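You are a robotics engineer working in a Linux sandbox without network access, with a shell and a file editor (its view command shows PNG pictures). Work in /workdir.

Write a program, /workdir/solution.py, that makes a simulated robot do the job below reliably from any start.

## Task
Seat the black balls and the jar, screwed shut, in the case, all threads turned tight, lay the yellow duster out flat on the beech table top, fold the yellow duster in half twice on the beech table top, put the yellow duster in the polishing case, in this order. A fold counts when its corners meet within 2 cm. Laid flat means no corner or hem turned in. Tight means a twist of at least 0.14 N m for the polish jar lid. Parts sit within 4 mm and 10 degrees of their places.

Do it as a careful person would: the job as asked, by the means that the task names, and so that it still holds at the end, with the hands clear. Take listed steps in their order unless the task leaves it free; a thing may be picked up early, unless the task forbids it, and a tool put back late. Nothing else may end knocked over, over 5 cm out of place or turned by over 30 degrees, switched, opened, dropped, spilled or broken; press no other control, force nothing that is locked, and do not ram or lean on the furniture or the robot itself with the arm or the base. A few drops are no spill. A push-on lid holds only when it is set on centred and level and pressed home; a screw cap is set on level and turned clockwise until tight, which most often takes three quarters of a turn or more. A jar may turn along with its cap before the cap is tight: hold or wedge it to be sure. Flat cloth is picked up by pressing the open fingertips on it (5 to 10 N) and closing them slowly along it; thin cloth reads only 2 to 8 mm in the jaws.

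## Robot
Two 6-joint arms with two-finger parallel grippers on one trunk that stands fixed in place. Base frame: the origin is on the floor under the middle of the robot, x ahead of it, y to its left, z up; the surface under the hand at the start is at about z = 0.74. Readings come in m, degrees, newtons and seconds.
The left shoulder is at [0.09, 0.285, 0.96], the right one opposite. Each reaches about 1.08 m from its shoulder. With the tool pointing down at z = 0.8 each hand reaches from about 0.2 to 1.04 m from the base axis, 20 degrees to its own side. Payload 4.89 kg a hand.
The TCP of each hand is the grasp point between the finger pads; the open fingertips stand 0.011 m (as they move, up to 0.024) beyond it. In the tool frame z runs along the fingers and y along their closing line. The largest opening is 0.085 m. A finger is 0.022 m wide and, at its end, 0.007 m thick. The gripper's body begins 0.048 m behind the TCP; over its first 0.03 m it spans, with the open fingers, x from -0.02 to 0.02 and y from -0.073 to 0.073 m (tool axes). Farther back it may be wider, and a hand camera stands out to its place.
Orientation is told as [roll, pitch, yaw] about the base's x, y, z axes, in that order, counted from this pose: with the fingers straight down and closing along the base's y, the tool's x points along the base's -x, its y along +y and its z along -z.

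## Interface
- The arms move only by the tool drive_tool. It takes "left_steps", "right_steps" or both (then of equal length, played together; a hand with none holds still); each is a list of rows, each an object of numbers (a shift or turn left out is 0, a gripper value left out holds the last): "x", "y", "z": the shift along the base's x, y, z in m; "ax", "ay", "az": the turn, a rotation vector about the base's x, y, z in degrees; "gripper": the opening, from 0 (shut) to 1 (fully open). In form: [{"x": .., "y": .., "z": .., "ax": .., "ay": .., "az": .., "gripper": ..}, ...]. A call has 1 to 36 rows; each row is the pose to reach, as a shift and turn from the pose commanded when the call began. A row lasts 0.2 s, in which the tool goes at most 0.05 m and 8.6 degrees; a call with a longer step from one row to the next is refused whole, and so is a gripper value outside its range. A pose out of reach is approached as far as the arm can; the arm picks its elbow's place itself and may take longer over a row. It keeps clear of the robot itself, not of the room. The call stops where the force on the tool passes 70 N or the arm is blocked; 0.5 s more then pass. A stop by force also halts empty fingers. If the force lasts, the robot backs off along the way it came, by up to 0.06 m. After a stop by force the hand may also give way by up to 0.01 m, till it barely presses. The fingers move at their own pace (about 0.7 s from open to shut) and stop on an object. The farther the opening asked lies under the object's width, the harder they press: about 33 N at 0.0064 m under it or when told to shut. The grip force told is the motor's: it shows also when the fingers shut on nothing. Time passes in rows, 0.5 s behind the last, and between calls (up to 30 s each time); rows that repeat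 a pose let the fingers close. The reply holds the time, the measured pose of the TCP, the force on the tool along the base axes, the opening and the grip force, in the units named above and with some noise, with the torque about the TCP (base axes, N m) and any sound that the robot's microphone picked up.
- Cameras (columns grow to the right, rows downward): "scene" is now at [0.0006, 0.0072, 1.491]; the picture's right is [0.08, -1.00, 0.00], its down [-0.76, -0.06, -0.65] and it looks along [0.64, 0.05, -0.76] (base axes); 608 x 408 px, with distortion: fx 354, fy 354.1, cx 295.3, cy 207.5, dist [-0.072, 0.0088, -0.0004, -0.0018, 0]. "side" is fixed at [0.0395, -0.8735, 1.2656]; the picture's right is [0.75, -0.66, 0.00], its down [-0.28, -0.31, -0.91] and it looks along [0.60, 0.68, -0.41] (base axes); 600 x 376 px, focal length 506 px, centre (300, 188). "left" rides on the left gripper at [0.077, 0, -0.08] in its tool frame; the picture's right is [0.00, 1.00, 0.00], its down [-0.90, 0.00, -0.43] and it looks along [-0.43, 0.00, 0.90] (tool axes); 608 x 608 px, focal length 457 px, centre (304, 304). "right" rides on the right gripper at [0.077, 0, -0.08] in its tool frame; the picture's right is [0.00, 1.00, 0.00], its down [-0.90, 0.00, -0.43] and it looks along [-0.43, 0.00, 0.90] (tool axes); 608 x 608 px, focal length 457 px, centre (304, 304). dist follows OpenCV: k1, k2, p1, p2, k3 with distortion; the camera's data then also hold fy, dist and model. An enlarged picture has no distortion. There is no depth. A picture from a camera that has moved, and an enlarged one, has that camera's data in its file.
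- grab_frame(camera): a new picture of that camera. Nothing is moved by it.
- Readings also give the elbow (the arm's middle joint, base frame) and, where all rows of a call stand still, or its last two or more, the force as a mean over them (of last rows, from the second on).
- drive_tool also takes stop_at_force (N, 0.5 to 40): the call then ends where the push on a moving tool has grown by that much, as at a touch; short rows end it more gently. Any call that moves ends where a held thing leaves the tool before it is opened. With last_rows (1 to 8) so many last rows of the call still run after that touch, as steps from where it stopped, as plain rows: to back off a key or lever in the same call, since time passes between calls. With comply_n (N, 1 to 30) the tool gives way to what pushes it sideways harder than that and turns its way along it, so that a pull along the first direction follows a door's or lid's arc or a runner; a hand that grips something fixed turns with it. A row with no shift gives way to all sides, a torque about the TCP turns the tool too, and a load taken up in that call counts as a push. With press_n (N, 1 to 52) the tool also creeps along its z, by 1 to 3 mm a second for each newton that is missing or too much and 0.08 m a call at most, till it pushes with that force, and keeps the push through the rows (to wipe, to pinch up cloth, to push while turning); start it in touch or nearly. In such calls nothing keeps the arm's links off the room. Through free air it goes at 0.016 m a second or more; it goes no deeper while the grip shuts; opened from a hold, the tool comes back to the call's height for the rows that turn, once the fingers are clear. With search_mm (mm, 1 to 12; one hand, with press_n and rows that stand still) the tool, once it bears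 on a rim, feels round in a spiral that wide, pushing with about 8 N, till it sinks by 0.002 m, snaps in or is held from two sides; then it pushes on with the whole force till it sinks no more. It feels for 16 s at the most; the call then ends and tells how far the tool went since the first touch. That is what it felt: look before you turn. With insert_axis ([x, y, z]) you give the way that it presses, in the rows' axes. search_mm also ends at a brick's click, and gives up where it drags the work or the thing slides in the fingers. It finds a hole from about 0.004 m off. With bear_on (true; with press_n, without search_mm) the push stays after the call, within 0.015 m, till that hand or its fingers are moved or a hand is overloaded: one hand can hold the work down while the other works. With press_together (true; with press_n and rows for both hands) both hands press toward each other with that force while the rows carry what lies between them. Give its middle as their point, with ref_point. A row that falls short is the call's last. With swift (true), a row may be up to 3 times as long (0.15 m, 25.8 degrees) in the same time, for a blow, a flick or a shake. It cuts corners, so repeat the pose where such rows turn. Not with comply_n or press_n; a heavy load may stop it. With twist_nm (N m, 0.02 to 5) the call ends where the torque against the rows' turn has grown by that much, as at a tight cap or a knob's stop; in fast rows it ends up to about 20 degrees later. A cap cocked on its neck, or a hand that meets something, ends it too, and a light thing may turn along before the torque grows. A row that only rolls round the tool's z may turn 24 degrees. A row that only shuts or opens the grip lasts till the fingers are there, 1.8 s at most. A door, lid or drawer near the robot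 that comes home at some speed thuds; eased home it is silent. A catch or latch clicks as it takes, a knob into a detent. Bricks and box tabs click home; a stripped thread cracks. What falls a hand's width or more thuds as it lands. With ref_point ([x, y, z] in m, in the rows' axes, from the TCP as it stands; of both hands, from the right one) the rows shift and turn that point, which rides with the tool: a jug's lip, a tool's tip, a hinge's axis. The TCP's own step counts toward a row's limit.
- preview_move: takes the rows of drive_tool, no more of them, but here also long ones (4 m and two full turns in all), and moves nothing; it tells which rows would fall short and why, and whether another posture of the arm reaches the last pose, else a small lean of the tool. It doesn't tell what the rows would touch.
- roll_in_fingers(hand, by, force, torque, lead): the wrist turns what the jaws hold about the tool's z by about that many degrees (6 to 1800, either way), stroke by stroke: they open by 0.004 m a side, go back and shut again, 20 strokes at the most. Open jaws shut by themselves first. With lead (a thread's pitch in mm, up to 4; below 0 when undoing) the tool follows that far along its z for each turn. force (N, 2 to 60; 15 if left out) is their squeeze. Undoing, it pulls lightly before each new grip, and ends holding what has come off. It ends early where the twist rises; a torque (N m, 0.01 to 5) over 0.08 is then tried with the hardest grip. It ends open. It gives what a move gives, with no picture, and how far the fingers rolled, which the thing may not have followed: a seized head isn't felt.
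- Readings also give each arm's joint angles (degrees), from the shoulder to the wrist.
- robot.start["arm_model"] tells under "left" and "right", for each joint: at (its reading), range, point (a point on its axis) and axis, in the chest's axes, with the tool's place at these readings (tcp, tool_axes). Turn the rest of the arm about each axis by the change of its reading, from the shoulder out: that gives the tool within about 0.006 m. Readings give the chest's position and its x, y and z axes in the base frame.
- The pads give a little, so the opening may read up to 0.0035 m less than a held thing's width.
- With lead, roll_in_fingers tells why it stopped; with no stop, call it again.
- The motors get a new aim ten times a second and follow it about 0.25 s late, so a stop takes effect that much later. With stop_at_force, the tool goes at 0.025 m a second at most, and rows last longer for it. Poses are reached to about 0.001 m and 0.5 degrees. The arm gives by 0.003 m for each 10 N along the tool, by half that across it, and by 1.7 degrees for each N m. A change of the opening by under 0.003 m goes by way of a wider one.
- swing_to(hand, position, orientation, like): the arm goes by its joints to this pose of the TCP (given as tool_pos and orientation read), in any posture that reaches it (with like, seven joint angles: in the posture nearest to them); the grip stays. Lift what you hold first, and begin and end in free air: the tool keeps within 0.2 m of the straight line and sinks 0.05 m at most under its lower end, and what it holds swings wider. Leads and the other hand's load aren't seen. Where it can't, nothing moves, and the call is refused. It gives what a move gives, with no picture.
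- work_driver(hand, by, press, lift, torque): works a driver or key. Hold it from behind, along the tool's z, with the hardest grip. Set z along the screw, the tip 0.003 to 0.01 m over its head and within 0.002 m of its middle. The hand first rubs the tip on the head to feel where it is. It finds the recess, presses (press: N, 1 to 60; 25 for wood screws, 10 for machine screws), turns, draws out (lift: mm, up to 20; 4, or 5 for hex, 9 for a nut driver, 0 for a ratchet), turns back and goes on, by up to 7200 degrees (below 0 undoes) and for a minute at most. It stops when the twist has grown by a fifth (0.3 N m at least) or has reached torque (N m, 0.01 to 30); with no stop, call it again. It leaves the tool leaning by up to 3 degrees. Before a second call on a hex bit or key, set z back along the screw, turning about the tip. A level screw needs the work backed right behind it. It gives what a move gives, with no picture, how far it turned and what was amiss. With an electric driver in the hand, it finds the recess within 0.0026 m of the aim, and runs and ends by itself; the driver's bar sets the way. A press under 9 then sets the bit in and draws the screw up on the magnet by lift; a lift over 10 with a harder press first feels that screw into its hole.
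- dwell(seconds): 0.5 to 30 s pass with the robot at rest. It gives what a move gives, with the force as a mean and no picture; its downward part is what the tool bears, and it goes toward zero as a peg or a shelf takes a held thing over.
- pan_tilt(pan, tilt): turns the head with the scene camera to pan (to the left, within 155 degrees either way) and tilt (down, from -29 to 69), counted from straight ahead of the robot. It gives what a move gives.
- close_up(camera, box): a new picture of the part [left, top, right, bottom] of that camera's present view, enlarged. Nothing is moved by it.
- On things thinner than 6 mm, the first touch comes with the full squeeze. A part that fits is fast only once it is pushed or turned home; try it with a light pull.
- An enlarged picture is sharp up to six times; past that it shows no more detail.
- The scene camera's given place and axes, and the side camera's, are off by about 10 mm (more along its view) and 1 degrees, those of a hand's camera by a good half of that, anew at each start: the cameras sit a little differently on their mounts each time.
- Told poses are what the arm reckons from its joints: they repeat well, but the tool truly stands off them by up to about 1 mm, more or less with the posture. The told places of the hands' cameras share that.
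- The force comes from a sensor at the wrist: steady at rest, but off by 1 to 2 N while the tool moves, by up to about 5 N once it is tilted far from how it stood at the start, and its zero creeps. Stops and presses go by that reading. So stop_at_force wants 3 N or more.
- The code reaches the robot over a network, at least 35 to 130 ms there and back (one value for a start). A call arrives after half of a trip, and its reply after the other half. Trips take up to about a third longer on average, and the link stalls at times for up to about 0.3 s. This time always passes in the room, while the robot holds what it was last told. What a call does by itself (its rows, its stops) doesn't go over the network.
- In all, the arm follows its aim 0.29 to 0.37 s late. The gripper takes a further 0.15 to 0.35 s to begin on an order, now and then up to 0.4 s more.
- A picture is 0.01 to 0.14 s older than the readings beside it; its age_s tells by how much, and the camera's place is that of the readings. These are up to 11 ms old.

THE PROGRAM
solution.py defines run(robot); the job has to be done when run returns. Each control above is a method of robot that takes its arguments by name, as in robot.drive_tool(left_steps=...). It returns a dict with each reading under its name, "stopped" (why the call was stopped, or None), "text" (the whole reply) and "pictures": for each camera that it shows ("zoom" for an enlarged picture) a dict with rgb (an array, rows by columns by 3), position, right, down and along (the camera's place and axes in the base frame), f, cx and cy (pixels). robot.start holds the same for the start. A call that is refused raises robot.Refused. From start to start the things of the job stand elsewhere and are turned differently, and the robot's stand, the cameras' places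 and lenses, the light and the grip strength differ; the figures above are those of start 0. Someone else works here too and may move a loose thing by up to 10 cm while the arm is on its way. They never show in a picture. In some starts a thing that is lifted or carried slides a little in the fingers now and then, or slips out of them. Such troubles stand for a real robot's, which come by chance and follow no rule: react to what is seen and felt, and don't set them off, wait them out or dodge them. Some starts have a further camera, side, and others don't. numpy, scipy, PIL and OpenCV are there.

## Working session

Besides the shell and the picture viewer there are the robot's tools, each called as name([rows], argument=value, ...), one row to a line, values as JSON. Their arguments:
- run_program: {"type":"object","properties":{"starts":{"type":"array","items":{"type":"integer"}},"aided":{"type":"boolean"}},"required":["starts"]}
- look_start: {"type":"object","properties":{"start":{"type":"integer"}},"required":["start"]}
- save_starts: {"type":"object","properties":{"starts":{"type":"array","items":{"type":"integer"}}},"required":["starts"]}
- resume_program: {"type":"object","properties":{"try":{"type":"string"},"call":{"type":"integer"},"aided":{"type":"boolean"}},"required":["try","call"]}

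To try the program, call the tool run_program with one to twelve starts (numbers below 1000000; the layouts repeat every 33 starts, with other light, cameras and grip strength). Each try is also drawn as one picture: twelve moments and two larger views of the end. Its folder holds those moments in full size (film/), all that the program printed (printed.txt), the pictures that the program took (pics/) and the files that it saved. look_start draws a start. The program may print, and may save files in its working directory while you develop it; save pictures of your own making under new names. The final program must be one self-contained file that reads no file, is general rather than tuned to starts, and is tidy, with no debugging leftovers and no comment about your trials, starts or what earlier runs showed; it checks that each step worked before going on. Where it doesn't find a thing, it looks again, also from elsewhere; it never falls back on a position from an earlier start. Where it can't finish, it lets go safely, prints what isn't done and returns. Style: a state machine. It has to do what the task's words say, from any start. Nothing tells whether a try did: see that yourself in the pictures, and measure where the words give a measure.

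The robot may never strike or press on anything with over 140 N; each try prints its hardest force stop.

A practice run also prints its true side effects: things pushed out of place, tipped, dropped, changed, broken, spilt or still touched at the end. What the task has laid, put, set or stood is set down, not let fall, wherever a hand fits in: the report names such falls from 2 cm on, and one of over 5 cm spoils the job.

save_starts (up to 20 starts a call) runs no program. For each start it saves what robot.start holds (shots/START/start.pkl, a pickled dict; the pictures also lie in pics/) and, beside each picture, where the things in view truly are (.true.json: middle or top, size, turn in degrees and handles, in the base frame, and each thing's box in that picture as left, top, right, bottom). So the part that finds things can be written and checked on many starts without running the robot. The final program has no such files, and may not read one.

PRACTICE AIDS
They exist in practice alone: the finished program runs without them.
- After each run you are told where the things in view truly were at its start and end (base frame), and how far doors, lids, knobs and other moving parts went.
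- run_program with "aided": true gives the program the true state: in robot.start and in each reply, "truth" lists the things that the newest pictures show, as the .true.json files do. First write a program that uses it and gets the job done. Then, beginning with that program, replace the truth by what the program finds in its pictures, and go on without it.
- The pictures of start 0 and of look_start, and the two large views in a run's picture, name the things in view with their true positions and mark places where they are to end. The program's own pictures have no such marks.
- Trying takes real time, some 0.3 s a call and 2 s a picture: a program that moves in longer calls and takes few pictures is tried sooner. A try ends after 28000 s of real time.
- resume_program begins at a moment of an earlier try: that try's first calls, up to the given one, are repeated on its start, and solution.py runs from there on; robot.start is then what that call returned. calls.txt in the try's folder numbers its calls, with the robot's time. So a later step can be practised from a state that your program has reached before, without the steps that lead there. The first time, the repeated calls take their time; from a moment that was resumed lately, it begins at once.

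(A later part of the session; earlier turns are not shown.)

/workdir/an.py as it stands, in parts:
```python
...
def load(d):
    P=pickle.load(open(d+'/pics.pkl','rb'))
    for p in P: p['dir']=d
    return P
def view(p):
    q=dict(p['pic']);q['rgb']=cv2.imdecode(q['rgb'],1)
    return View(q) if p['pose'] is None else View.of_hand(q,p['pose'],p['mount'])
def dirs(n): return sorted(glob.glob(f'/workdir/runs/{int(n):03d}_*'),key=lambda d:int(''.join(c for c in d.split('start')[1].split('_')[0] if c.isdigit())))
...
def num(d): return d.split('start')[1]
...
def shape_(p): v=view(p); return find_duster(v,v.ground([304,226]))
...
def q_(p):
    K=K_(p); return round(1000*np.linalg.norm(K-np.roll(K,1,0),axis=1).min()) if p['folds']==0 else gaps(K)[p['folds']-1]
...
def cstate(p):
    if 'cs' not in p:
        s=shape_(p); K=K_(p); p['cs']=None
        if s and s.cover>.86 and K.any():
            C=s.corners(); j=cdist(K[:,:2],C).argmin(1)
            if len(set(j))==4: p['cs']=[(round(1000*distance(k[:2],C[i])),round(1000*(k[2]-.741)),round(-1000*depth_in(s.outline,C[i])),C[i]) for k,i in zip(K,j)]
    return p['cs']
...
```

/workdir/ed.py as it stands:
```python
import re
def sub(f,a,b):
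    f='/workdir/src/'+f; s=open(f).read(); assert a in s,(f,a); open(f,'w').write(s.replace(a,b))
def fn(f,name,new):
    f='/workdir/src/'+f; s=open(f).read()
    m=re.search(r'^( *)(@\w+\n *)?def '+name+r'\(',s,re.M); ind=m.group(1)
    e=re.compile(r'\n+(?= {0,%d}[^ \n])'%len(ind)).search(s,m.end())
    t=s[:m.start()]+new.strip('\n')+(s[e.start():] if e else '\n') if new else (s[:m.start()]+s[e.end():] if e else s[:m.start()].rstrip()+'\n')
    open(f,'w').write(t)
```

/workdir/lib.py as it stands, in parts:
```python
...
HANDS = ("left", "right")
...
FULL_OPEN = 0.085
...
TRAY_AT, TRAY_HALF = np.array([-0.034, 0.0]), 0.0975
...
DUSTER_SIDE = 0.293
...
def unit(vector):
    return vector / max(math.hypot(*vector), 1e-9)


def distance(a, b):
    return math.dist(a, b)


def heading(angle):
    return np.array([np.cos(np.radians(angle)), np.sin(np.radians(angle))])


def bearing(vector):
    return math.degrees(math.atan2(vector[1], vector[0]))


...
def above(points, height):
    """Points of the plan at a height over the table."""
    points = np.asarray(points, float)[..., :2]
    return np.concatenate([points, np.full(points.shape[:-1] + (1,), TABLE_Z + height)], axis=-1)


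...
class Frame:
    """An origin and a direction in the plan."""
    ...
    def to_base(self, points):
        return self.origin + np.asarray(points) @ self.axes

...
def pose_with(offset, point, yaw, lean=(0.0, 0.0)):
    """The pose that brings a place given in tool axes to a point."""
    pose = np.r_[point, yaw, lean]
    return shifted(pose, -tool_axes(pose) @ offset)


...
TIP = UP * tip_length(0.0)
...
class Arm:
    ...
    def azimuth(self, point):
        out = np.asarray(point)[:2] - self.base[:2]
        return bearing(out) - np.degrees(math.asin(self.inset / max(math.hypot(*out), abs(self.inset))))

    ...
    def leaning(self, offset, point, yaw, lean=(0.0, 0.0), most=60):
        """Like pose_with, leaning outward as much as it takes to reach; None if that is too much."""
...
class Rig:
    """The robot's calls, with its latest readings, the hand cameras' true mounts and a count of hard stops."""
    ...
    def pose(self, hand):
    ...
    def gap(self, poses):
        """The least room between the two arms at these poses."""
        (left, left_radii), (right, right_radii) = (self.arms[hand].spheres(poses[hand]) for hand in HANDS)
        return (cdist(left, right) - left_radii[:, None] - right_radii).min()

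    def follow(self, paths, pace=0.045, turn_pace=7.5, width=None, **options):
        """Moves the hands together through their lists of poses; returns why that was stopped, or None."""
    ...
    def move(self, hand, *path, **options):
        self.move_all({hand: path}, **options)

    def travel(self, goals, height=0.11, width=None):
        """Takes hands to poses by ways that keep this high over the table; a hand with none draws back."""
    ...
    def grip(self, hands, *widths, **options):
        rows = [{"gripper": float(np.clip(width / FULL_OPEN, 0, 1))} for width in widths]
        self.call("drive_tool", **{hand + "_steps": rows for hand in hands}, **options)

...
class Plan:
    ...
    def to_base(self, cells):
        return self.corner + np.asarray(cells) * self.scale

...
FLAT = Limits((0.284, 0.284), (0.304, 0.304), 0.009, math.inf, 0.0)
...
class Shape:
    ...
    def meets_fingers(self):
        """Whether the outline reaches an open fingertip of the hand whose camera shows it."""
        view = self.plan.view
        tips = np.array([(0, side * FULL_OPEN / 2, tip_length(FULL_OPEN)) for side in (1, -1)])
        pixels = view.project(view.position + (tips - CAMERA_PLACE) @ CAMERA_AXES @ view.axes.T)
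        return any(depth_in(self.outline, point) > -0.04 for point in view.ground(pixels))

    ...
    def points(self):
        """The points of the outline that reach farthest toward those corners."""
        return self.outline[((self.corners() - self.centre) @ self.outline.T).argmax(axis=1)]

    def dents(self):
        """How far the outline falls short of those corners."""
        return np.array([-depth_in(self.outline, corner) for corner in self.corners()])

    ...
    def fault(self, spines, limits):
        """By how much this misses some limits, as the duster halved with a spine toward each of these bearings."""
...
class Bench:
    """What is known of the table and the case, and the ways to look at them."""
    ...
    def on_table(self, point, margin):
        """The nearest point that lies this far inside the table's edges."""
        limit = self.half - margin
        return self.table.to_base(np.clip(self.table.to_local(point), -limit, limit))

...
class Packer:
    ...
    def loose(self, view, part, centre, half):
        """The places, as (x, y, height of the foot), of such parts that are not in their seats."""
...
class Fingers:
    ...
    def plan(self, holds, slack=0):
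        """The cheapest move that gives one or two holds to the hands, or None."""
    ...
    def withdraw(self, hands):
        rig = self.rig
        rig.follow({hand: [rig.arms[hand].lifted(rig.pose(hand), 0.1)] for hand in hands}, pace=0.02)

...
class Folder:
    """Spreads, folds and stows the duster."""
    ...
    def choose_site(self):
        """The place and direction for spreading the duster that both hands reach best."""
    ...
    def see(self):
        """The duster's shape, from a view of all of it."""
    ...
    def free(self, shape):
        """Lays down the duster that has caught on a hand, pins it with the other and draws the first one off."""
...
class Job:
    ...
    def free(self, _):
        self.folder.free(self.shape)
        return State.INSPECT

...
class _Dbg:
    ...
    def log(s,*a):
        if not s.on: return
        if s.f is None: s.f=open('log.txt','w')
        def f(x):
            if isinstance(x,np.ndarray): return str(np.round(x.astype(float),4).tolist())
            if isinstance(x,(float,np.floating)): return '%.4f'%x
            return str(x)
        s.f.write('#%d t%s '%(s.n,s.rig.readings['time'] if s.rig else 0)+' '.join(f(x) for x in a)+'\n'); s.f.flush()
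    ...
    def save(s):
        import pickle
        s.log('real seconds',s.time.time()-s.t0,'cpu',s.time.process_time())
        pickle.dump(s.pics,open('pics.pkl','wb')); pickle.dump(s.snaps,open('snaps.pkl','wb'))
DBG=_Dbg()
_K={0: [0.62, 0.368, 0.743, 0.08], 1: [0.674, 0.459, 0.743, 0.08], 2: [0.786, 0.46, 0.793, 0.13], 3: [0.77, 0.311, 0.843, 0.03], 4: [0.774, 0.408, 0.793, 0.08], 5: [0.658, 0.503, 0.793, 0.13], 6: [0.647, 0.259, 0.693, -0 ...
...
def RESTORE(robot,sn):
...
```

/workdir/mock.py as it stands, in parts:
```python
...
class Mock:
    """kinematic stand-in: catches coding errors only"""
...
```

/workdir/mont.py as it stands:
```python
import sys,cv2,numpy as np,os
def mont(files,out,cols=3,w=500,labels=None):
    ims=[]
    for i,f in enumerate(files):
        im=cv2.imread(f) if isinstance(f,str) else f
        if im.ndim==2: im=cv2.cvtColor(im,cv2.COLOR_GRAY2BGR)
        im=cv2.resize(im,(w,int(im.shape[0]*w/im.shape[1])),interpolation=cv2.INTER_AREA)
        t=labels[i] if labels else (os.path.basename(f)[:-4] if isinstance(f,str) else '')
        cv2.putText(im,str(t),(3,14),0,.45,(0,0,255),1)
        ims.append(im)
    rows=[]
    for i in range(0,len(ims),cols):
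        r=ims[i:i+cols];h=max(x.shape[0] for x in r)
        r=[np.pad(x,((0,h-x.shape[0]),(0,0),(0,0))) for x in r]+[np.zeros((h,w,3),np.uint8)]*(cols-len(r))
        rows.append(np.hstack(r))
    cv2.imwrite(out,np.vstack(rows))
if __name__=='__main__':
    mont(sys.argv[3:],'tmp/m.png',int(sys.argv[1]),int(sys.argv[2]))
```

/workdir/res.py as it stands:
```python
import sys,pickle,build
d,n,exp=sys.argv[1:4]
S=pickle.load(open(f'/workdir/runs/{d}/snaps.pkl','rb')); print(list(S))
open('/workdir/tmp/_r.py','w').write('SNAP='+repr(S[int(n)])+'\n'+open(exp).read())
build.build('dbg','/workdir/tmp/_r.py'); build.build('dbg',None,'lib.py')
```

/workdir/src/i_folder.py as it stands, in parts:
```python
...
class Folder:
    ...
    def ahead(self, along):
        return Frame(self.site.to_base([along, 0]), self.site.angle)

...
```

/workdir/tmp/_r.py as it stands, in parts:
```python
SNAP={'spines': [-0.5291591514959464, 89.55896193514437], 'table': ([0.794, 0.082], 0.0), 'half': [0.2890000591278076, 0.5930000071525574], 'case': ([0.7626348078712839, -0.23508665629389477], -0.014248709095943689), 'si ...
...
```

View /workdir/tmp/m.png

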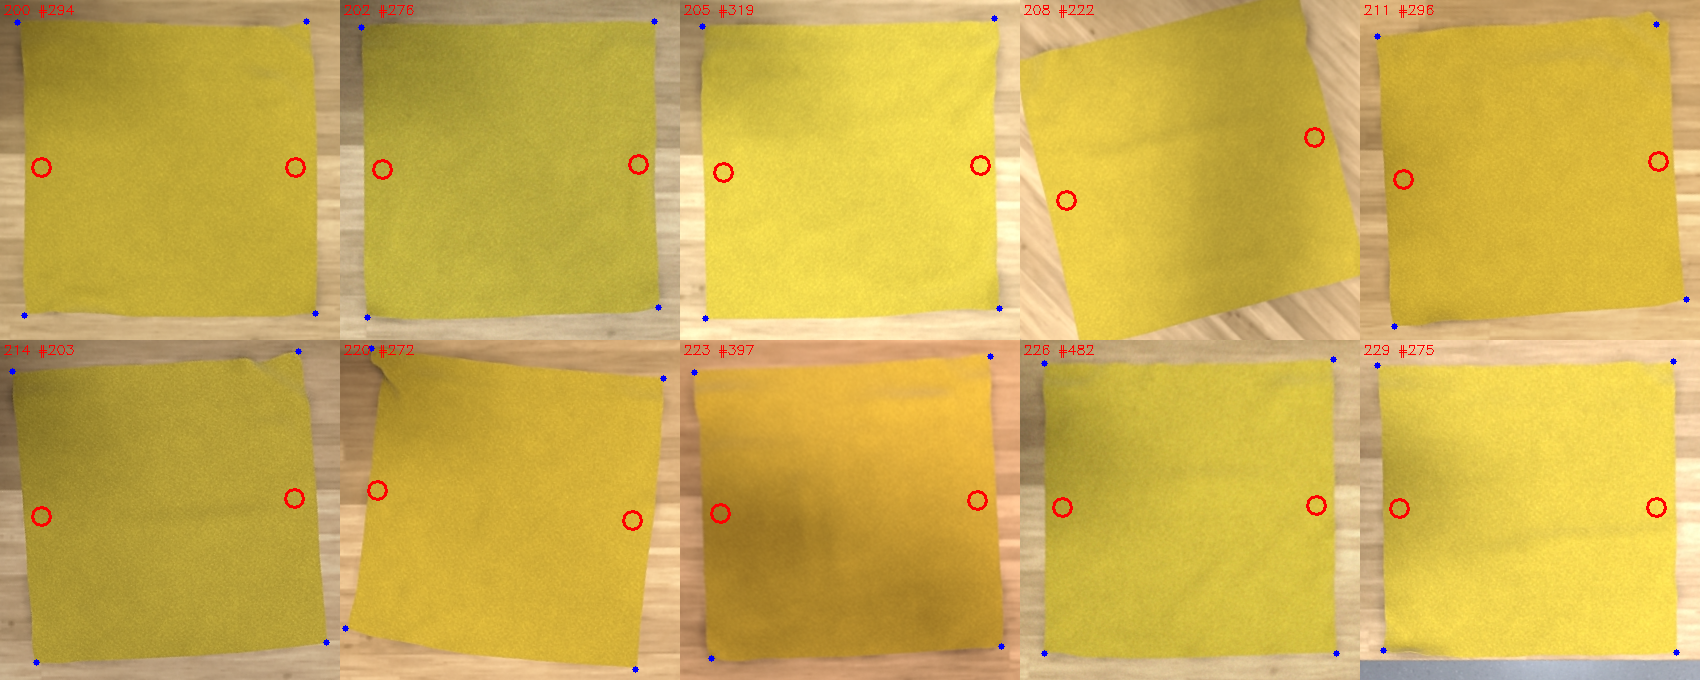

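```bash
cd /workdir && cat > tmp/x.py <<'E'
from an import *
for n in (58,):
  for d in dirs(n):
    o=[]
    for p in load(d):
        if p['tag']=='duster' and p['folds']==0 and p['cover']>.9 and p['cover']<1.1:
            s=shape_(p); q=s.points()
            l=[(DUSTER_SIDE - 0.003) * (1 if (j - i) % 2 else np.sqrt(2)) - distance(*q[[i, j]]) for i, j in ((0,1),(1,2),(2,3),(3,0),(0,2),(1,3))]
            c=cstate(p)
            o.append('[%d c%s h%d d%d dent%d f%d]%s'%(q_(p),c and max(x[0] for x in c),round(1000*max(l[:4])),round(1000*max(l[4:])),round(1000*s.dents().max()),round(1000*s.fault([],FLAT)),p.get('op')))
    print(num(d),*o)
E
python3 - < tmp/x.py
cat > exp/e33.py <<'E'
def run(robot):
    rig,b,f=RESTORE(robot,SNAP); f.place=b.case.to_base(TRAY_AT)
    try:
        for i in range(3):
            s=f.see(); print(s.meets_fingers(),s.cover)
            if not s.meets_fingers(): break
            f.free(s)
    finally: DBG.save()
E
python3 res.py 058_start208 302 exp/e33.py >/dev/null
```

```text
198 [236 c38 h47 d40 dent11 f28]smooth [241 c41 h31 d34 dent8 f20]tug [272 c8 h20 d11 dent5 f12]tug [285 c11 h6 d3 dent4 f1]pair [277 c14 h13 d6 dent4 f2]tug [289 c8 h3 d3 dent5 f-4]fold1 [270 c8 h22 d15 dent9 f3]None
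200 [256 c33 h34 d21 dent16 f22]smooth [259 c32 h32 d21 dent13 f21]pair [279 c12 h14 d10 dent9 f6]smooth [283 c11 h11 d10 dent8 f2]tug [289 c11 h3 d7 dent7 f-2]fold1 [287 c11 h7 d9 dent6 f8]tug [289 c7 h4 d3 dent4 f1]pair [281 c10 h14 d21 dent7 f4]smooth [281 c10 h14 d21 dent6 f5]tug [290 c6 h3 d2 dent4 f-5]fold1
202 [284 c11 h8 d5 dent12 f3]smooth [287 c7 h7 d5 dent8 f-1]fold1
205 [281 c9 h10 d8 dent6 f-2]tug [289 c4 h4 d5 dent5 f-3]fold1
208 [281 c8 h10 d18 dent8 f-1]tug [286 c6 h5 d3 dent5 f-4]fold1
211 [273 c23 h13 d22 dent11 f2]smooth [273 c22 h13 d20 dent10 f1]tug [277 c20 h10 d5 dent10 f1]tug [275 c19 h14 d7 dent9 f0]tug [279 c11 h11 d8 dent5 f-4]tug [277 c14 h14 d8 dent7 f-2]fold1
214 [286 c9 h5 d5 dent5 f-4]fold1
217 [282 c7 h11 d15 dent8 f-1]tug [289 c4 h6 d3 dent7 f-2]fold1
220 [281 c16 h11 d14 dent8 f12]smooth [281 c15 h9 d9 dent5 f11]tug [281 c15 h11 d10 dent6 f5]tug [279 c14 h11 d10 dent8 f2]tug [280 c13 h11 d9 dent8 f1]tug [280 c13 h11 d10 dent7 f0]fold1 [272 c17 h20 d19 dent9 f18]smooth [280 c6 h12 d9 dent5 f3]tug [286 c7 h8 d5 dent5 f2]pair [281 c4 h13 d13 dent6 f-1]tug [287 c7 h5 d4 dent6 f-3]fold1
223 [256 c16 h37 d22 dent15 f7]smooth [282 c13 h10 d8 dent10 f1]tug [283 c14 h6 d9 dent11 f2]tug [285 c15 h5 d4 dent11 f2]slide [264 c9 h29 d29 dent9 f18]smooth [275 c8 h18 d19 dent8 f7]tug [286 c7 h4 d1 dent6 f-3]fold1 [272 c13 h18 d13 dent8 f1]smooth
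226 [272 c11 h19 d12 dent7 f0]tug [288 c6 h6 d6 dent7 f-2]fold1 [290 c6 h5 d3 dent7 f-2]fold1
229 [284 c10 h9 d7 dent10 f1]smooth [278 c6 h13 d5 dent4 f1]tug [284 c7 h7 d5 dent5 f-4]fold1
```

resume_program(try="058_start208", call=293, aided=true)

```text
start 208: the program ran to its end; ended at 717 s after 52 calls; force stops 0; side effects: polish cloth is still touched; picture: runs/062_start208/film.png
truly, at the start (base frame, m): polish jar middle [0.475, -0.491, 0.763], turned -69.0 degrees; black ball middle [0.233, -0.771, 0.746], turned -24.0 degrees; black ball middle [0.163, -0.674, 0.746], turned -86.0 degrees; polish jar lid middle [0.335, -0.531, 0.746], turned -160.0 degrees; yellow duster middle [0.912, -0.26, 0.757], its own corners [[0.917, -0.239, 0.741], [0.84, -0.313, 0.741], [0.987, -0.338, 0.741], [0.978, -0.172, 0.741]], 29% lying open; beech table top top [0.688, -0.504, 0.74], turned 45.0 degrees; polishing case top [0.42, -0.682, 0.745], turned -135.0 degrees; ball rest middle [0.247, -0.626, 0.744], turned -45.0 degrees; polishing case middle [0.444, -0.706, 0.75], turned -135.0 degrees
truly, at the end (base frame, m): polish jar middle [0.51, -0.771, 0.767], turned -76.0 degrees; black ball middle [0.558, -0.72, 0.762], turned 23.0 degrees; black ball middle [0.461, -0.822, 0.762], turned -47.0 degrees; polish jar lid middle [0.51, -0.771, 0.788], turned 115.0 degrees; yellow duster middle [0.828, -0.55, 0.881], its own corners [[0.834, -0.505, 0.792], [0.801, -0.581, 0.813], [0.802, -0.535, 0.813], [0.801, -0.562, 0.826]], 11% lying open; beech table top top [0.688, -0.504, 0.74], turned 45.0 degrees; polishing case top [0.419, -0.683, 0.745], turned -134.0 degrees
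truly, parts that move: light switch rocker turns from -7 (shut) to 7 (open) degrees: 7 at the start, 7 to 7 on the way, 7 at the end
True 1.5415438791829645
True 2.9431677182895
True 2.7803586595124288
```

```bash
cd /workdir; grep -v 'dwell\|grab' runs/062_start208/log.txt | cut -c1-290 | sed -n '5,16p;21,26p'; cat > tmp/x.py <<'E'
from an import *
P=[p for p in load(dirs(62)[0]) if p['tag']=='duster']
F=sorted(glob.glob(dirs(62)[0]+'/film/*'))[-2:]
mont([view(p).rgb[...,::-1].copy() for p in P]+[cv2.imread(f) for f in F],'tmp/m.png',5,380,[str(p['n']) for p in P]+['','']);
E
python3 - < tmp/x.py
```

```text
#9 t629.1 NOTE folds 2 cover 1.5415
#10 t633.7   . drive_tool {'left_steps': 18, 'right_steps': 18} l [0.4754, 0.1801, 1.04] [-14.1, 0.2, 0.1] w 0.0851 g 0.2000 F [-0.5, -0.3, 0.8] Tz 0.0200 r [0.7686, -0.2823, 1.0918] [15.0, -6.6, 24.3] w 0.0851 g 0.1000 F [-1.8, 1.2, 0.4] Tz -0.1800 
#11 t635.4   . drive_tool {'right_steps': 5} r [0.7678, -0.2829, 0.9013] [15.0, -6.5, 24.2] w 0.0851 g 0.2000 F [-1.4, 1.1, 0.3] Tz -0.1500 
#12 t638.5   . drive_tool {'right_steps': 9} r [0.8052, -0.4184, 0.802] [14.8, -6.2, 24.2] w 0.0191 g 0.1000 F [-1.4, 1.2, 0.2] Tz -0.1500 
#13 t642.2   . drive_tool {'left_steps': 15} l [0.7695, -0.291, 0.7857] [15.1, 9.3, -26.5] w 0.0048 g 0.0000 F [-0.5, 0.3, -0.5] Tz 0.0300 
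#14 t644.6   . drive_tool {'left_steps': 12, 'stop_at_force': 4.0} l [0.7698, -0.2915, 0.7672] [15.1, 9.4, -26.6] w 0.0048 g 0.0000 F [-0.4, -0.1, 0.8] Tz 0.0300 stopped in row 9 (left hand): the force on the tool changed by as much as was asked; the commanded pose now lies on the row's li
#15 t647.0   . drive_tool {'left_steps': 5, 'press_n': 9} l [0.7713, -0.2942, 0.7641] [15.0, 9.6, -26.9] w 0.0037 g 0.0000 F [-0.5, 1.1, 4.7] Tz 0.0200 
#16 t650.9   . drive_tool {'right_steps': 16} r [0.846, -0.5727, 0.9614] [14.8, -6.2, 24.2] w 0.0191 g 0.1000 F [-1.5, 1.5, -0.1] Tz -0.1600 
#17 t652.3   . drive_tool {'left_steps': 4} l [0.7714, -0.2943, 0.8379] [15.1, 9.7, -26.6] w 0.0032 g 0.0000 F [-0.3, 0.1, -1.0] Tz 0.0200 
#18 t657.2   . drive_tool {'left_steps': 16, 'right_steps': 16} l [0.4752, 0.1804, 1.0403] [-13.8, 0.2, -0.0] w 0.0849 g 0.1000 F [-0.4, 0.0, 0.3] Tz -0.0300 r [0.7809, -0.3506, 1.1654] [-5.0, -8.3, 0.8] w 0.0849 g 0.1000 F [0.0, 0.4, -0.2] Tz -0.0200 
#21 t659.9   . drive_tool {'left_steps': 4, 'right_steps': 4} l [0.476, 0.1798, 1.0406] [-13.8, -0.3, 0.2] w 0.0849 g 0.1000 F [-0.4, -0.2, 0.7] Tz -0.0100 r [0.8443, -0.3605, 1.1575] [-5.7, 2.0, -0.2] w 0.0849 g 0.1000 F [-0.1, 0.2, -0.5] Tz -0.0400 
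#24 t662.7   . drive_tool {'left_steps': 4, 'right_steps': 4} l [0.475, 0.1805, 1.0392] [-13.8, 0.3, -0.2] w 0.0849 g 0.1000 F [-0.4, -0.3, 0.6] Tz -0.0200 r [0.8881, -0.3369, 1.1426] [-3.6, 10.0, -0.7] w 0.0849 g 0.1000 F [0.0, 0.0, -0.8] Tz -0.0200 
#29 t671.8   . drive_tool {'right_steps': 9} r [0.8049, -0.4178, 0.8018] [15.1, -6.6, 24.6] w 0.0179 g 0.1000 F [-1.6, 1.7, 0.5] Tz -0.0900 
#30 t675.5   . drive_tool {'left_steps': 15} l [0.7692, -0.2905, 0.7862] [15.0, 9.4, -26.6] w 0.0032 g 0.1000 F [-0.4, -0.2, -0.6] Tz 0.0300 
#31 t678.0   . drive_tool {'left_steps': 12, 'stop_at_force': 4.0} l [0.7702, -0.291, 0.7667] [14.9, 9.5, -26.6] w 0.0028 g 0.0000 F [0.2, -0.4, 1.1] Tz 0.0100 stopped in row 10 (left hand): the force on the tool changed by as much as was asked; the commanded pose now lies on the row's lin
#32 t679.7   . drive_tool {'left_steps': 5, 'press_n': 9} l [0.7715, -0.2941, 0.7638] [15.0, 9.7, -26.8] w 0.0037 g 0.1000 F [-0.7, 1.6, 5.7] Tz 0.0300 
#33 t683.6   . drive_tool {'right_steps': 16} r [0.8463, -0.5721, 0.9608] [15.0, -6.5, 24.1] w 0.0179 g 0.0000 F [-1.8, 1.3, 0.0] Tz -0.1300 
#34 t685.0   . drive_tool {'left_steps': 4} l [0.7714, -0.294, 0.8384] [15.0, 9.5, -26.6] w 0.0032 g 0.1000 F [0.2, 0.1, -0.6] Tz 0.0000 
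```

View /workdir/tmp/m.png

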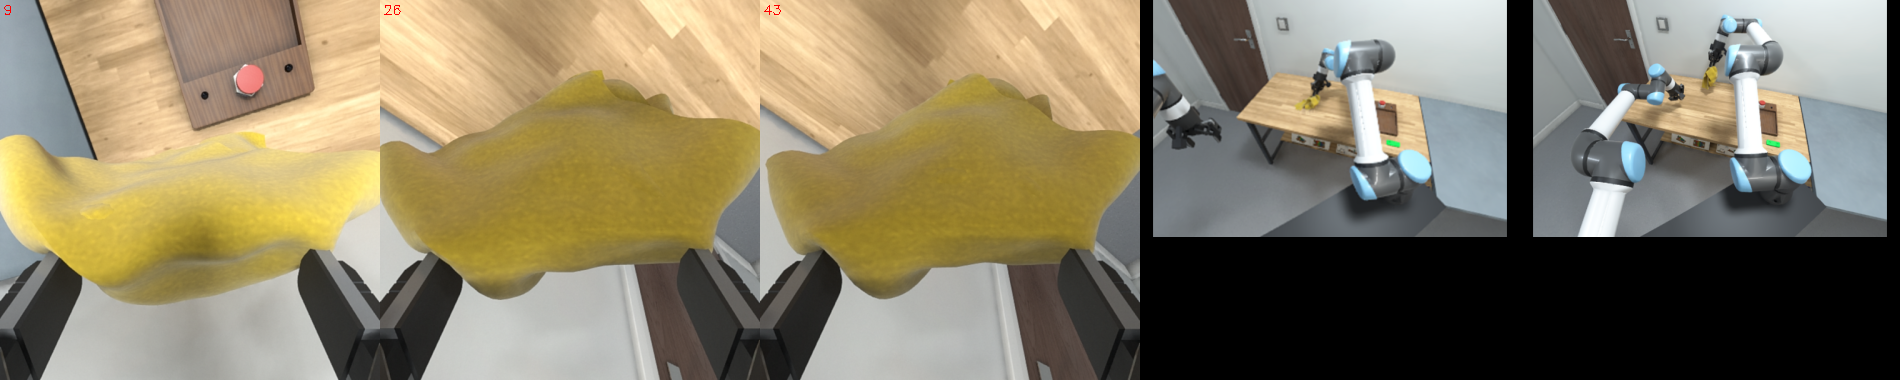

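```bash
cd /workdir && python3 - <<'E'
from ed import *
fn('i_folder.py','free','''    def free(self, shape):
        """Lays down the duster that has caught on a hand's fingers, and shuts and opens them to work it loose."""
        rig, place = self.rig, self.site.origin
        hand = min(HANDS, key=lambda hand: distance(rig.pose(hand)[:3], shape.plan.view.position))
        arm, self.place, self.spines = rig.arms[hand], place, []
        rig.travel({hand: arm.leaning(TIP, above(place, 0.03), arm.azimuth(place))}, 0.33)
        rig.grip([hand], 0, 0, 0, FULL_OPEN)
        self.fingers.withdraw([hand])
''')
E
sed -i 's/range(3)/range(2)/; s/if not s.meets_fingers(): break/if i or not s.meets_fingers(): break/' exp/e33.py; python3 res.py 058_start208 302 exp/e33.py >/dev/null; grep -h -A12 'op stow' runs/058_*/log.txt runs/048_*/log.txt >/dev/null; for d in runs/058_* runs/048_*; do grep -A24 'op stow' $d/log.txt | grep -A2 "steps': 12, 'press_n': 5" | grep -o ' w 0[.0-9]* g [.0-9]* F \[[^]]*\]' | tr '\n' ' '; echo; done | grep w | cut -c1-130
```

```text
 w 0.0851 g 1.2000 F [-0.9, -0.2, 3.5]  w 0.0851 g 1.2000 F [-1.1, 0.5, 4.2]  w 0.0848 g 0.0000 F [-0.8, 0.7, -0.8] 
 w 0.0845 g 1.2000 F [-0.1, -0.4, 3.4]  w 0.0848 g 2.2000 F [0.1, -0.7, 4.7]  w 0.0840 g 0.1000 F [0.2, -0.3, 0.0] 
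 w 0.0844 g 0.1000 F [0.1, 0.3, -0.1]  w 0.0833 g 6.4000 F [-2.0, -0.2, 12.5]  w 0.0812 g 0.0000 F [-0.3, 0.0, -0.5] 
 w 0.0848 g 0.1000 F [0.1, 0.7, 0.9]  w 0.0852 g 1.5000 F [-0.7, 1.3, 5.2]  w 0.0848 g 0.0000 F [-0.3, 0.6, 0.4] 
 w 0.0844 g 1.8000 F [-0.4, -0.5, 4.6]  w 0.0844 g 1.4000 F [-0.6, -0.4, 4.6]  w 0.0840 g 0.1000 F [0.7, -0.1, 0.1] 
 w 0.0853 g 1.4000 F [-0.7, -0.9, 3.4]  w 0.0830 g 2.7000 F [-0.2, 0.1, 5.4]  w 0.0833 g 0.2000 F [-0.2, -0.7, -0.7] 
 w 0.0846 g 1.8000 F [-0.8, 0.3, 4.1]  w 0.0846 g 1.7000 F [-0.5, -0.2, 4.5]  w 0.0839 g 0.0000 F [-0.5, 0.1, 0.4] 
 w 0.0855 g 2.0000 F [-1.3, -0.2, 4.0]  w 0.0860 g 0.9000 F [-0.9, -0.4, 3.6]  w 0.0844 g 0.0000 F [-0.8, -0.4, -1.4] 
 w 0.0840 g 0.2000 F [-1.0, 0.1, 1.4]  w 0.0844 g 1.4000 F [-1.3, 0.3, 4.4]  w 0.0840 g 0.0000 F [-0.6, 0.3, -0.6]  w 0.0848 g 2.2
 w 0.0848 g 1.4000 F [-1.3, -0.1, 4.1]  w 0.0852 g 2.7000 F [-1.9, -0.1, 6.5]  w 0.0848 g 0.1000 F [-0.8, 0.1, -0.7] 
 w 0.0851 g 0.7000 F [0.0, 0.0, 3.3]  w 0.0847 g 1.9000 F [1.0, 0.4, 4.6]  w 0.0844 g 0.1000 F [0.6, 0.0, -0.3]  w 0.0840 g 0.1000
 w 0.0845 g 0.4000 F [0.1, -0.2, 2.6]  w 0.0848 g 1.8000 F [-0.3, -0.1, 4.1]  w 0.0845 g 0.0000 F [0.0, -0.7, 0.3] 
 w 0.0848 g 1.4000 F [-0.1, -0.5, 2.8]  w 0.0851 g 2.1000 F [-0.1, 0.0, 4.1]  w 0.0844 g 0.0000 F [0.1, -0.4, -0.6] 
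 w 0.0853 g 2.3000 F [1.4, 0.2, 4.2]  w 0.0841 g 2.4000 F [0.9, 0.8, 5.1]  w 0.0832 g 0.2000 F [0.9, 0.4, -0.5] 
 w 0.0845 g 1.3000 F [-1.8, -0.5, 3.2]  w 0.0845 g 1.7000 F [-1.5, -0.7, 4.9]  w 0.0838 g 0.0000 F [-0.1, -0.6, 0.8] 
 w 0.0844 g 1.5000 F [-0.3, -0.3, 3.7]  w 0.0847 g 1.8000 F [-0.4, 0.1, 4.3]  w 0.0840 g 0.2000 F [0.9, -0.4, -0.6] 
 w 0.0848 g 0.0000 F [0.1, 0.3, 0.9]  w 0.0828 g 4.3000 F [-0.4, 0.8, 7.7]  w 0.0845 g 0.0000 F [0.0, 0.3, 0.0] 
```

resume_program(try="058_start208", call=293, aided=true)

```text
start 208: the program ran to its end; ended at 650 s after 22 calls; force stops 0; side effects: polish cloth is still touched; picture: runs/063_start208/film.png
truly, at the start (base frame, m): polish jar middle [0.475, -0.491, 0.763], turned -69.0 degrees; black ball middle [0.233, -0.771, 0.746], turned -24.0 degrees; black ball middle [0.163, -0.674, 0.746], turned -86.0 degrees; polish jar lid middle [0.335, -0.531, 0.746], turned -160.0 degrees; yellow duster middle [0.912, -0.26, 0.757], its own corners [[0.917, -0.239, 0.741], [0.84, -0.313, 0.741], [0.987, -0.338, 0.741], [0.978, -0.172, 0.741]], 29% lying open; beech table top top [0.688, -0.504, 0.74], turned 45.0 degrees; polishing case top [0.42, -0.682, 0.745], turned -135.0 degrees; ball rest middle [0.247, -0.626, 0.744], turned -45.0 degrees; polishing case middle [0.444, -0.706, 0.75], turned -135.0 degrees
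truly, at the end (base frame, m): polish jar middle [0.51, -0.771, 0.767], turned -76.0 degrees; black ball middle [0.461, -0.822, 0.762], turned -47.0 degrees; polish jar lid middle [0.51, -0.771, 0.788], turned 115.0 degrees; yellow duster middle [0.893, -0.313, 1.07], its own corners [[0.892, -0.239, 0.987], [0.86, -0.283, 0.988], [0.877, -0.323, 0.999], [0.865, -0.344, 1.014]], 14% lying open; beech table top top [0.688, -0.504, 0.74], turned 45.0 degrees; polishing case top [0.419, -0.683, 0.745], turned -134.0 degrees; light switch rocker middle [1.226, -0.377, 1.143], turned to 7.0 degrees (shut -7.0, open 7.0)
truly, parts that move: light switch rocker turns from -7 (shut) to 7 (open) degrees: 7 at the start, 7 to 7 on the way, 7 at the end
True 1.5439317770085033
True 2.927168635312277
```

```bash
cd /workdir && python3 - <<'E'
from ed import *
fn('i_folder.py','free','''    def free(self, shape):
        """Plucks the duster that has caught on one hand's fingers off them with the other, and lays it down."""
        rig, site = self.rig, self.site
        caught, helper = sorted(HANDS, key=lambda hand: distance(rig.pose(hand)[:3], shape.plan.view.position))
        way = unit(rig.arms[helper].base[:2] - site.origin + site.axes[1] * (0.6 if helper == "left" else -0.6))

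        def aloft(height):
            return rig.arms[caught].leaning(TIP, above(site.origin, height), bearing(way) + 180 - 90 * np.sign(way @ site.axes[1]) * 0, 25 * way)

        def beside(gap, height):
            return pose_with(np.zeros(3), above(site.origin + gap * way, height), bearing(way), -60 * way)

        self.place, self.spines = site.origin, []
        rig.travel({caught: aloft(0.25), helper: beside(0.1, 0.19)}, 0.3, FULL_OPEN)
        rig.grip([caught], 0.01)
        rig.move(helper, beside(-0.005, 0.19), pace=0.02)
        rig.grip([helper], 0.04, 0, 0)
        DBG.pic(caught, "laid")  #DBG
        rig.follow({caught: [aloft(0.33)]}, stop_at_force=25)
        DBG.pic(caught, "laid")  #DBG
        rig.move(helper, beside(0.0, 0.06))
        rig.grip([helper], FULL_OPEN, FULL_OPEN)
''')
E
python3 res.py 058_start208 302 exp/e33.py >/dev/null
```

```text
(no output)
```

resume_program(try="058_start208", call=293, aided=true)

```text
start 208: the program crashed; ended at 629 s after 10 calls; force stops 0; side effects: polish cloth is still touched; picture: runs/064_start208/film.png
truly, at the start (base frame, m): polish jar middle [0.475, -0.491, 0.763], turned -69.0 degrees; black ball middle [0.233, -0.771, 0.746], turned -24.0 degrees; black ball middle [0.163, -0.674, 0.746], turned -86.0 degrees; polish jar lid middle [0.335, -0.531, 0.746], turned -160.0 degrees; yellow duster middle [0.912, -0.26, 0.757], its own corners [[0.917, -0.239, 0.741], [0.84, -0.313, 0.741], [0.987, -0.338, 0.741], [0.978, -0.172, 0.741]], 29% lying open; beech table top top [0.688, -0.504, 0.74], turned 45.0 degrees; polishing case top [0.42, -0.682, 0.745], turned -135.0 degrees; ball rest middle [0.247, -0.626, 0.744], turned -45.0 degrees; polishing case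 middle [0.444, -0.706, 0.75], turned -135.0 degrees
truly, at the end (base frame, m): polish jar middle [0.51, -0.771, 0.767], turned -76.0 degrees; black ball middle [0.558, -0.72, 0.762], turned 23.0 degrees; black ball middle [0.461, -0.822, 0.762], turned -47.0 degrees; polish jar lid middle [0.51, -0.771, 0.788], turned 115.0 degrees; yellow duster middle [0.506, -0.886, 1.095], its own corners [[0.553, -0.844, 1.001], [0.527, -0.839, 1.006], [0.485, -0.869, 1.02], [0.466, -0.883, 1.043]], 13% lying open; beech table top top [0.688, -0.504, 0.74], turned 45.0 degrees; polishing case top [0.419, -0.683, 0.745], turned -134.0 degrees
True 1.54993654212303
Traceback (most recent call last):
  File "solution.py", line 2046, in run
    f.free(s)
    ~~~~~~^^^
  File "solution.py", line 1637, in free
    rig.travel({caught: aloft(0.25), helper: beside(0.1, 0.19)}, 0.3, FULL_OPEN)
    ~~~~~~~~~~^^^^^^^^^^^^^^^^^^^^^^^^^^^^^^^^^^^^^^^^^^^^^^^^^^^^^^^^^^^^^^^^^^
  File "solution.py", line 314, in travel
    raise Setback("a pose is out of reach")
<run_path>.Setback: a pose is out of reach
```

```bash
cd /workdir; grep -v 'dwell\|grab' runs/064_start208/log.txt | cut -c1-390 | sed -n '5,17p'; cat > tmp/x.py <<'E'
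from an import *
P=[p for p in load(dirs(64)[0]) if p['tag'] in('duster','laid')][1:]
F=sorted(glob.glob(dirs(64)[0]+'/film/*'))[-1:]
mont([view(p).rgb[...,::-1].copy() for p in P]+[cv2.imread(f) for f in F],'tmp/m.png',4,380,[str(p['n']) for p in P]+['']);
E
python3 - < tmp/x.py
```

```text
#9 t629.1 NOTE folds 2 cover 1.5499
#9 t629.1 real seconds 37.3995 cpu 1.1186
```

View /workdir/tmp/m.png

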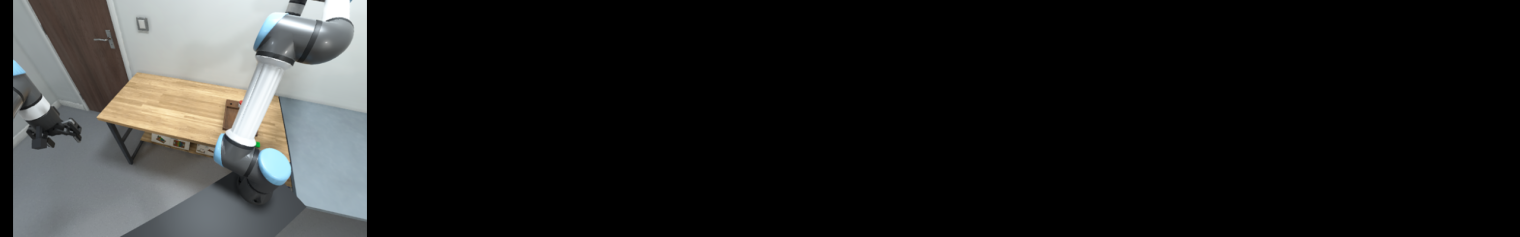

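```bash
cd /workdir && python3 - <<'E'
from ed import *
fn('i_folder.py','free','''    def free(self, shape):
        """Plucks the duster that has caught on one hand's fingers off them with the other, and lays it down."""
        rig, site = self.rig, self.site
        caught, helper = sorted(HANDS, key=lambda hand: distance(rig.pose(hand)[:3], shape.plan.view.position))

        def station(hand, gap, height):
            side = site.angle + (110 if hand == "left" else -110)
            place, lean = site.origin + gap * heading(side), -(60 if hand == helper else 35) * heading(side)
            return rig.arms[hand].leaning(TIP, above(place, height), side, lean)

        self.place, self.spines = site.origin, []
        rig.travel({caught: station(caught, 0, 0.25), helper: station(helper, 0.08, 0.18)}, 0.3, FULL_OPEN)
        rig.grip([caught], 0.01)
        rig.move(helper, station(helper, -0.025, 0.18), pace=0.02)
        rig.grip([helper], 0.04, 0, 0)
        DBG.log("gap", rig.gap({hand: rig.pose(hand) for hand in HANDS}))  #DBG
        rig.move(caught, station(caught, 0.03, 0.33), stop_at_force=25)
        rig.move(helper, station(helper, 0, 0.05))
        rig.grip([helper], FULL_OPEN, FULL_OPEN)
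''')
E
python3 res.py 058_start208 302 exp/e33.py >/dev/null; cat > tmp/x.py <<'E'
from an import *
from mock import Mock
import lib,types
for s in (0,31,10,17,13):
  for h in HANDS:
    k=lib._K[s]; ang=-45*(s==10); tb=Frame(k[2:],ang); cs=tb.to_base([-.03,-.315])
    rig=Rig(Mock(s));b=Bench(rig);f=Folder(b);b.table=tb;b.half=np.array([.287,.595]);b.case=Frame(cs,ang);rig.facing=ang
    f.site=f.choose_site(); N=types.SimpleNamespace
    DBG.log=lambda *a:a[0]=='gap' and print(s,h,a,[rig.pose(x)[3:].round() for x in HANDS])
    try: f.free(N(plan=N(view=N(position=rig.pose(h)[:3]))))
    except Setback as e: print(s,h,e)
E
python3 - < tmp/x.py
```

```text
0 left ('gap', np.float64(-0.004096457107758345)) [array([110.,  12., -33.]), array([-110.,   21.,   56.])]
0 right ('gap', np.float64(-0.004096457107758415)) [array([110.,  21., -56.]), array([-110.,   12.,   33.])]
31 left ('gap', np.float64(-0.004096457107758345)) [array([110.,  12., -33.]), array([-110.,   21.,   56.])]
31 right ('gap', np.float64(-0.004096457107758352)) [array([110.,  21., -56.]), array([-110.,   12.,   33.])]
10 left a pose is out of reach
10 right a pose is out of reach
17 left ('gap', np.float64(-0.004096457107758373)) [array([110.,  12., -33.]), array([-110.,   21.,   56.])]
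17 right ('gap', np.float64(-0.004096457107758345)) [array([110.,  21., -56.]), array([-110.,   12.,   33.])]
13 left ('gap', np.float64(-0.004096457107758435)) [array([110.,  12., -33.]), array([-110.,   21.,   56.])]
13 right ('gap', np.float64(-0.004096457107758359)) [array([110.,  21., -56.]), array([-110.,   12.,   33.])]
```

resume_program(try="058_start208", call=293, aided=true)

```text
start 208: the program crashed; ended at 629 s after 10 calls; force stops 0; side effects: polish cloth is still touched; picture: runs/065_start208/film.png
truly, at the start (base frame, m): polish jar middle [0.475, -0.491, 0.763], turned -69.0 degrees; black ball middle [0.233, -0.771, 0.746], turned -24.0 degrees; black ball middle [0.163, -0.674, 0.746], turned -86.0 degrees; polish jar lid middle [0.335, -0.531, 0.746], turned -160.0 degrees; yellow duster middle [0.912, -0.26, 0.757], its own corners [[0.917, -0.239, 0.741], [0.84, -0.313, 0.741], [0.987, -0.338, 0.741], [0.978, -0.172, 0.741]], 29% lying open; beech table top top [0.688, -0.504, 0.74], turned 45.0 degrees; polishing case top [0.42, -0.682, 0.745], turned -135.0 degrees; ball rest middle [0.247, -0.626, 0.744], turned -45.0 degrees; polishing case middle [0.444, -0.706, 0.75], turned -135.0 degrees
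truly, at the end (base frame, m): polish jar middle [0.51, -0.771, 0.767], turned -76.0 degrees; black ball middle [0.558, -0.72, 0.762], turned 23.0 degrees; black ball middle [0.461, -0.822, 0.762], turned -47.0 degrees; polish jar lid middle [0.51, -0.771, 0.788], turned 115.0 degrees; yellow duster middle [0.503, -0.889, 1.095], its own corners [[0.553, -0.849, 1.001], [0.531, -0.845, 1.005], [0.482, -0.874, 1.019], [0.462, -0.887, 1.043]], 13% lying open; beech table top top [0.688, -0.504, 0.74], turned 45.0 degrees; polishing case top [0.419, -0.683, 0.745], turned -134.0 degrees
True 1.5032906395935037
Traceback (most recent call last):
  File "solution.py", line 2043, in run
    f.free(s)
    ~~~~~~^^^
  File "solution.py", line 1635, in free
    rig.travel({caught: station(caught, 0, 0.25), helper: station(helper, 0.08, 0.18)}, 0.3, FULL_OPEN)
    ~~~~~~~~~~^^^^^^^^^^^^^^^^^^^^^^^^^^^^^^^^^^^^^^^^^^^^^^^^^^^^^^^^^^^^^^^^^^^^^^^^^^^^^^^^^^^^^^^^^
  File "solution.py", line 314, in travel
    raise Setback("a pose is out of reach")
<run_path>.Setback: a pose is out of reach
```

```bash
cd /workdir; grep -v 'dwell\|grab' runs/065_start208/log.txt | cut -c1-390 | sed -n '5,17p'
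```

```text
#9 t629.0 NOTE folds 2 cover 1.5033
#9 t629.0 real seconds 39.5138 cpu 1.1061
```

```bash
cd /workdir && python3 - <<'E'
from ed import *
fn('i_folder.py','free','''    def free(self, shape):
        """Plucks the duster that has caught on one hand's fingers off them with the other, and lays it down."""
        rig, spot = self.rig, self.bench.on_table(self.ahead(-0.15).origin, 0.15)
        caught, helper = sorted(HANDS, key=lambda hand: distance(rig.pose(hand)[:3], shape.plan.view.position))

        def station(hand, gap, height):
            arm, sense = rig.arms[hand], 1 if hand == "left" else -1
            side = arm.azimuth(spot) + sense * (135 if hand == helper else 90)
            place, lean = spot + gap * heading(side), -(65 if hand == helper else 35) * heading(side)
            return arm.leaning(TIP, above(place, height), side, lean)

        self.place, self.spines = spot, []
        rig.travel({caught: station(caught, 0, 0.25), helper: station(helper, 0.08, 0.17)}, 0.3, FULL_OPEN)
        rig.grip([caught], 0.01)
        rig.move(helper, station(helper, -0.025, 0.17), pace=0.02)
        rig.grip([helper], 0.04, 0, 0)
        DBG.log("gap", rig.gap({hand: rig.pose(hand) for hand in HANDS}))  #DBG
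        rig.move(caught, station(caught, 0.03, 0.33), stop_at_force=25)
        rig.move(helper, station(helper, 0, 0.05))
        rig.grip([helper], FULL_OPEN, FULL_OPEN)
''')
E
python3 res.py 058_start208 302 exp/e33.py >/dev/null; python3 - < tmp/x.py
```

```text
0 left ('gap', np.float64(-0.00027847303394216635)) [array([ 75.,  -9., -34.]), array([-99.,  10.,  64.])]
0 right ('gap', np.float64(-0.0002784730339421247)) [array([120.,  33., -56.]), array([-54., -21.,  28.])]
31 left ('gap', np.float64(-0.0002775520274768718)) [array([ 78.,  -7., -34.]), array([-107.,   19.,   62.])]
31 right ('gap', np.float64(-0.00032715714734197)) [array([123.,  36., -54.]), array([-62.,  -8.,  36.])]
10 left ('gap', np.float64(-0.00027187640391182835)) [array([ 44.,  -7., -43.]), array([-145.,   53.,   37.])]
10 right ('gap', np.float64(-0.0003211099582059)) [array([ 89.,  -2., -65.]), array([-100.,    6.,   34.])]
17 left ('gap', np.float64(-0.00044989662961849794)) [array([ 67., -13., -32.]), array([-98.,   9.,  64.])]
17 right ('gap', np.float64(-0.00044989662961839386)) [array([112.,  25., -60.]), array([-53., -21.,  28.])]
13 left ('gap', np.float64(-0.0002554234604147769)) [array([ 68., -13., -33.]), array([-113.,   26.,   60.])]
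13 right ('gap', np.float64(-0.00025542346041478384)) [array([113.,  26., -60.]), array([-68., -13.,  33.])]
```

```bash
cd /workdir && ls && wc -l src/*.py && cat exp/e33.py
```

```text
an.py
build.py
ed.py
exp
lib.py
log.txt
mock.py
mont.py
old
pics
res.py
runs
shots
solution.py
src
start0
tmp
   353 src/a_core.py
   133 src/b_view.py
    62 src/c_find.py
   153 src/d_parts.py
    63 src/dbg.py
   133 src/e_duster.py
    89 src/f_bench.py
   296 src/g_parts.py
   226 src/h_fingers.py
   379 src/i_folder.py
   148 src/j_job.py
  2035 total
def run(robot):
    rig,b,f=RESTORE(robot,SNAP); f.place=b.case.to_base(TRAY_AT)
    try:
        for i in range(2):
            s=f.see(); print(s.meets_fingers(),s.cover)
            if i or not s.meets_fingers(): break
            f.free(s)
    finally: DBG.save()
```

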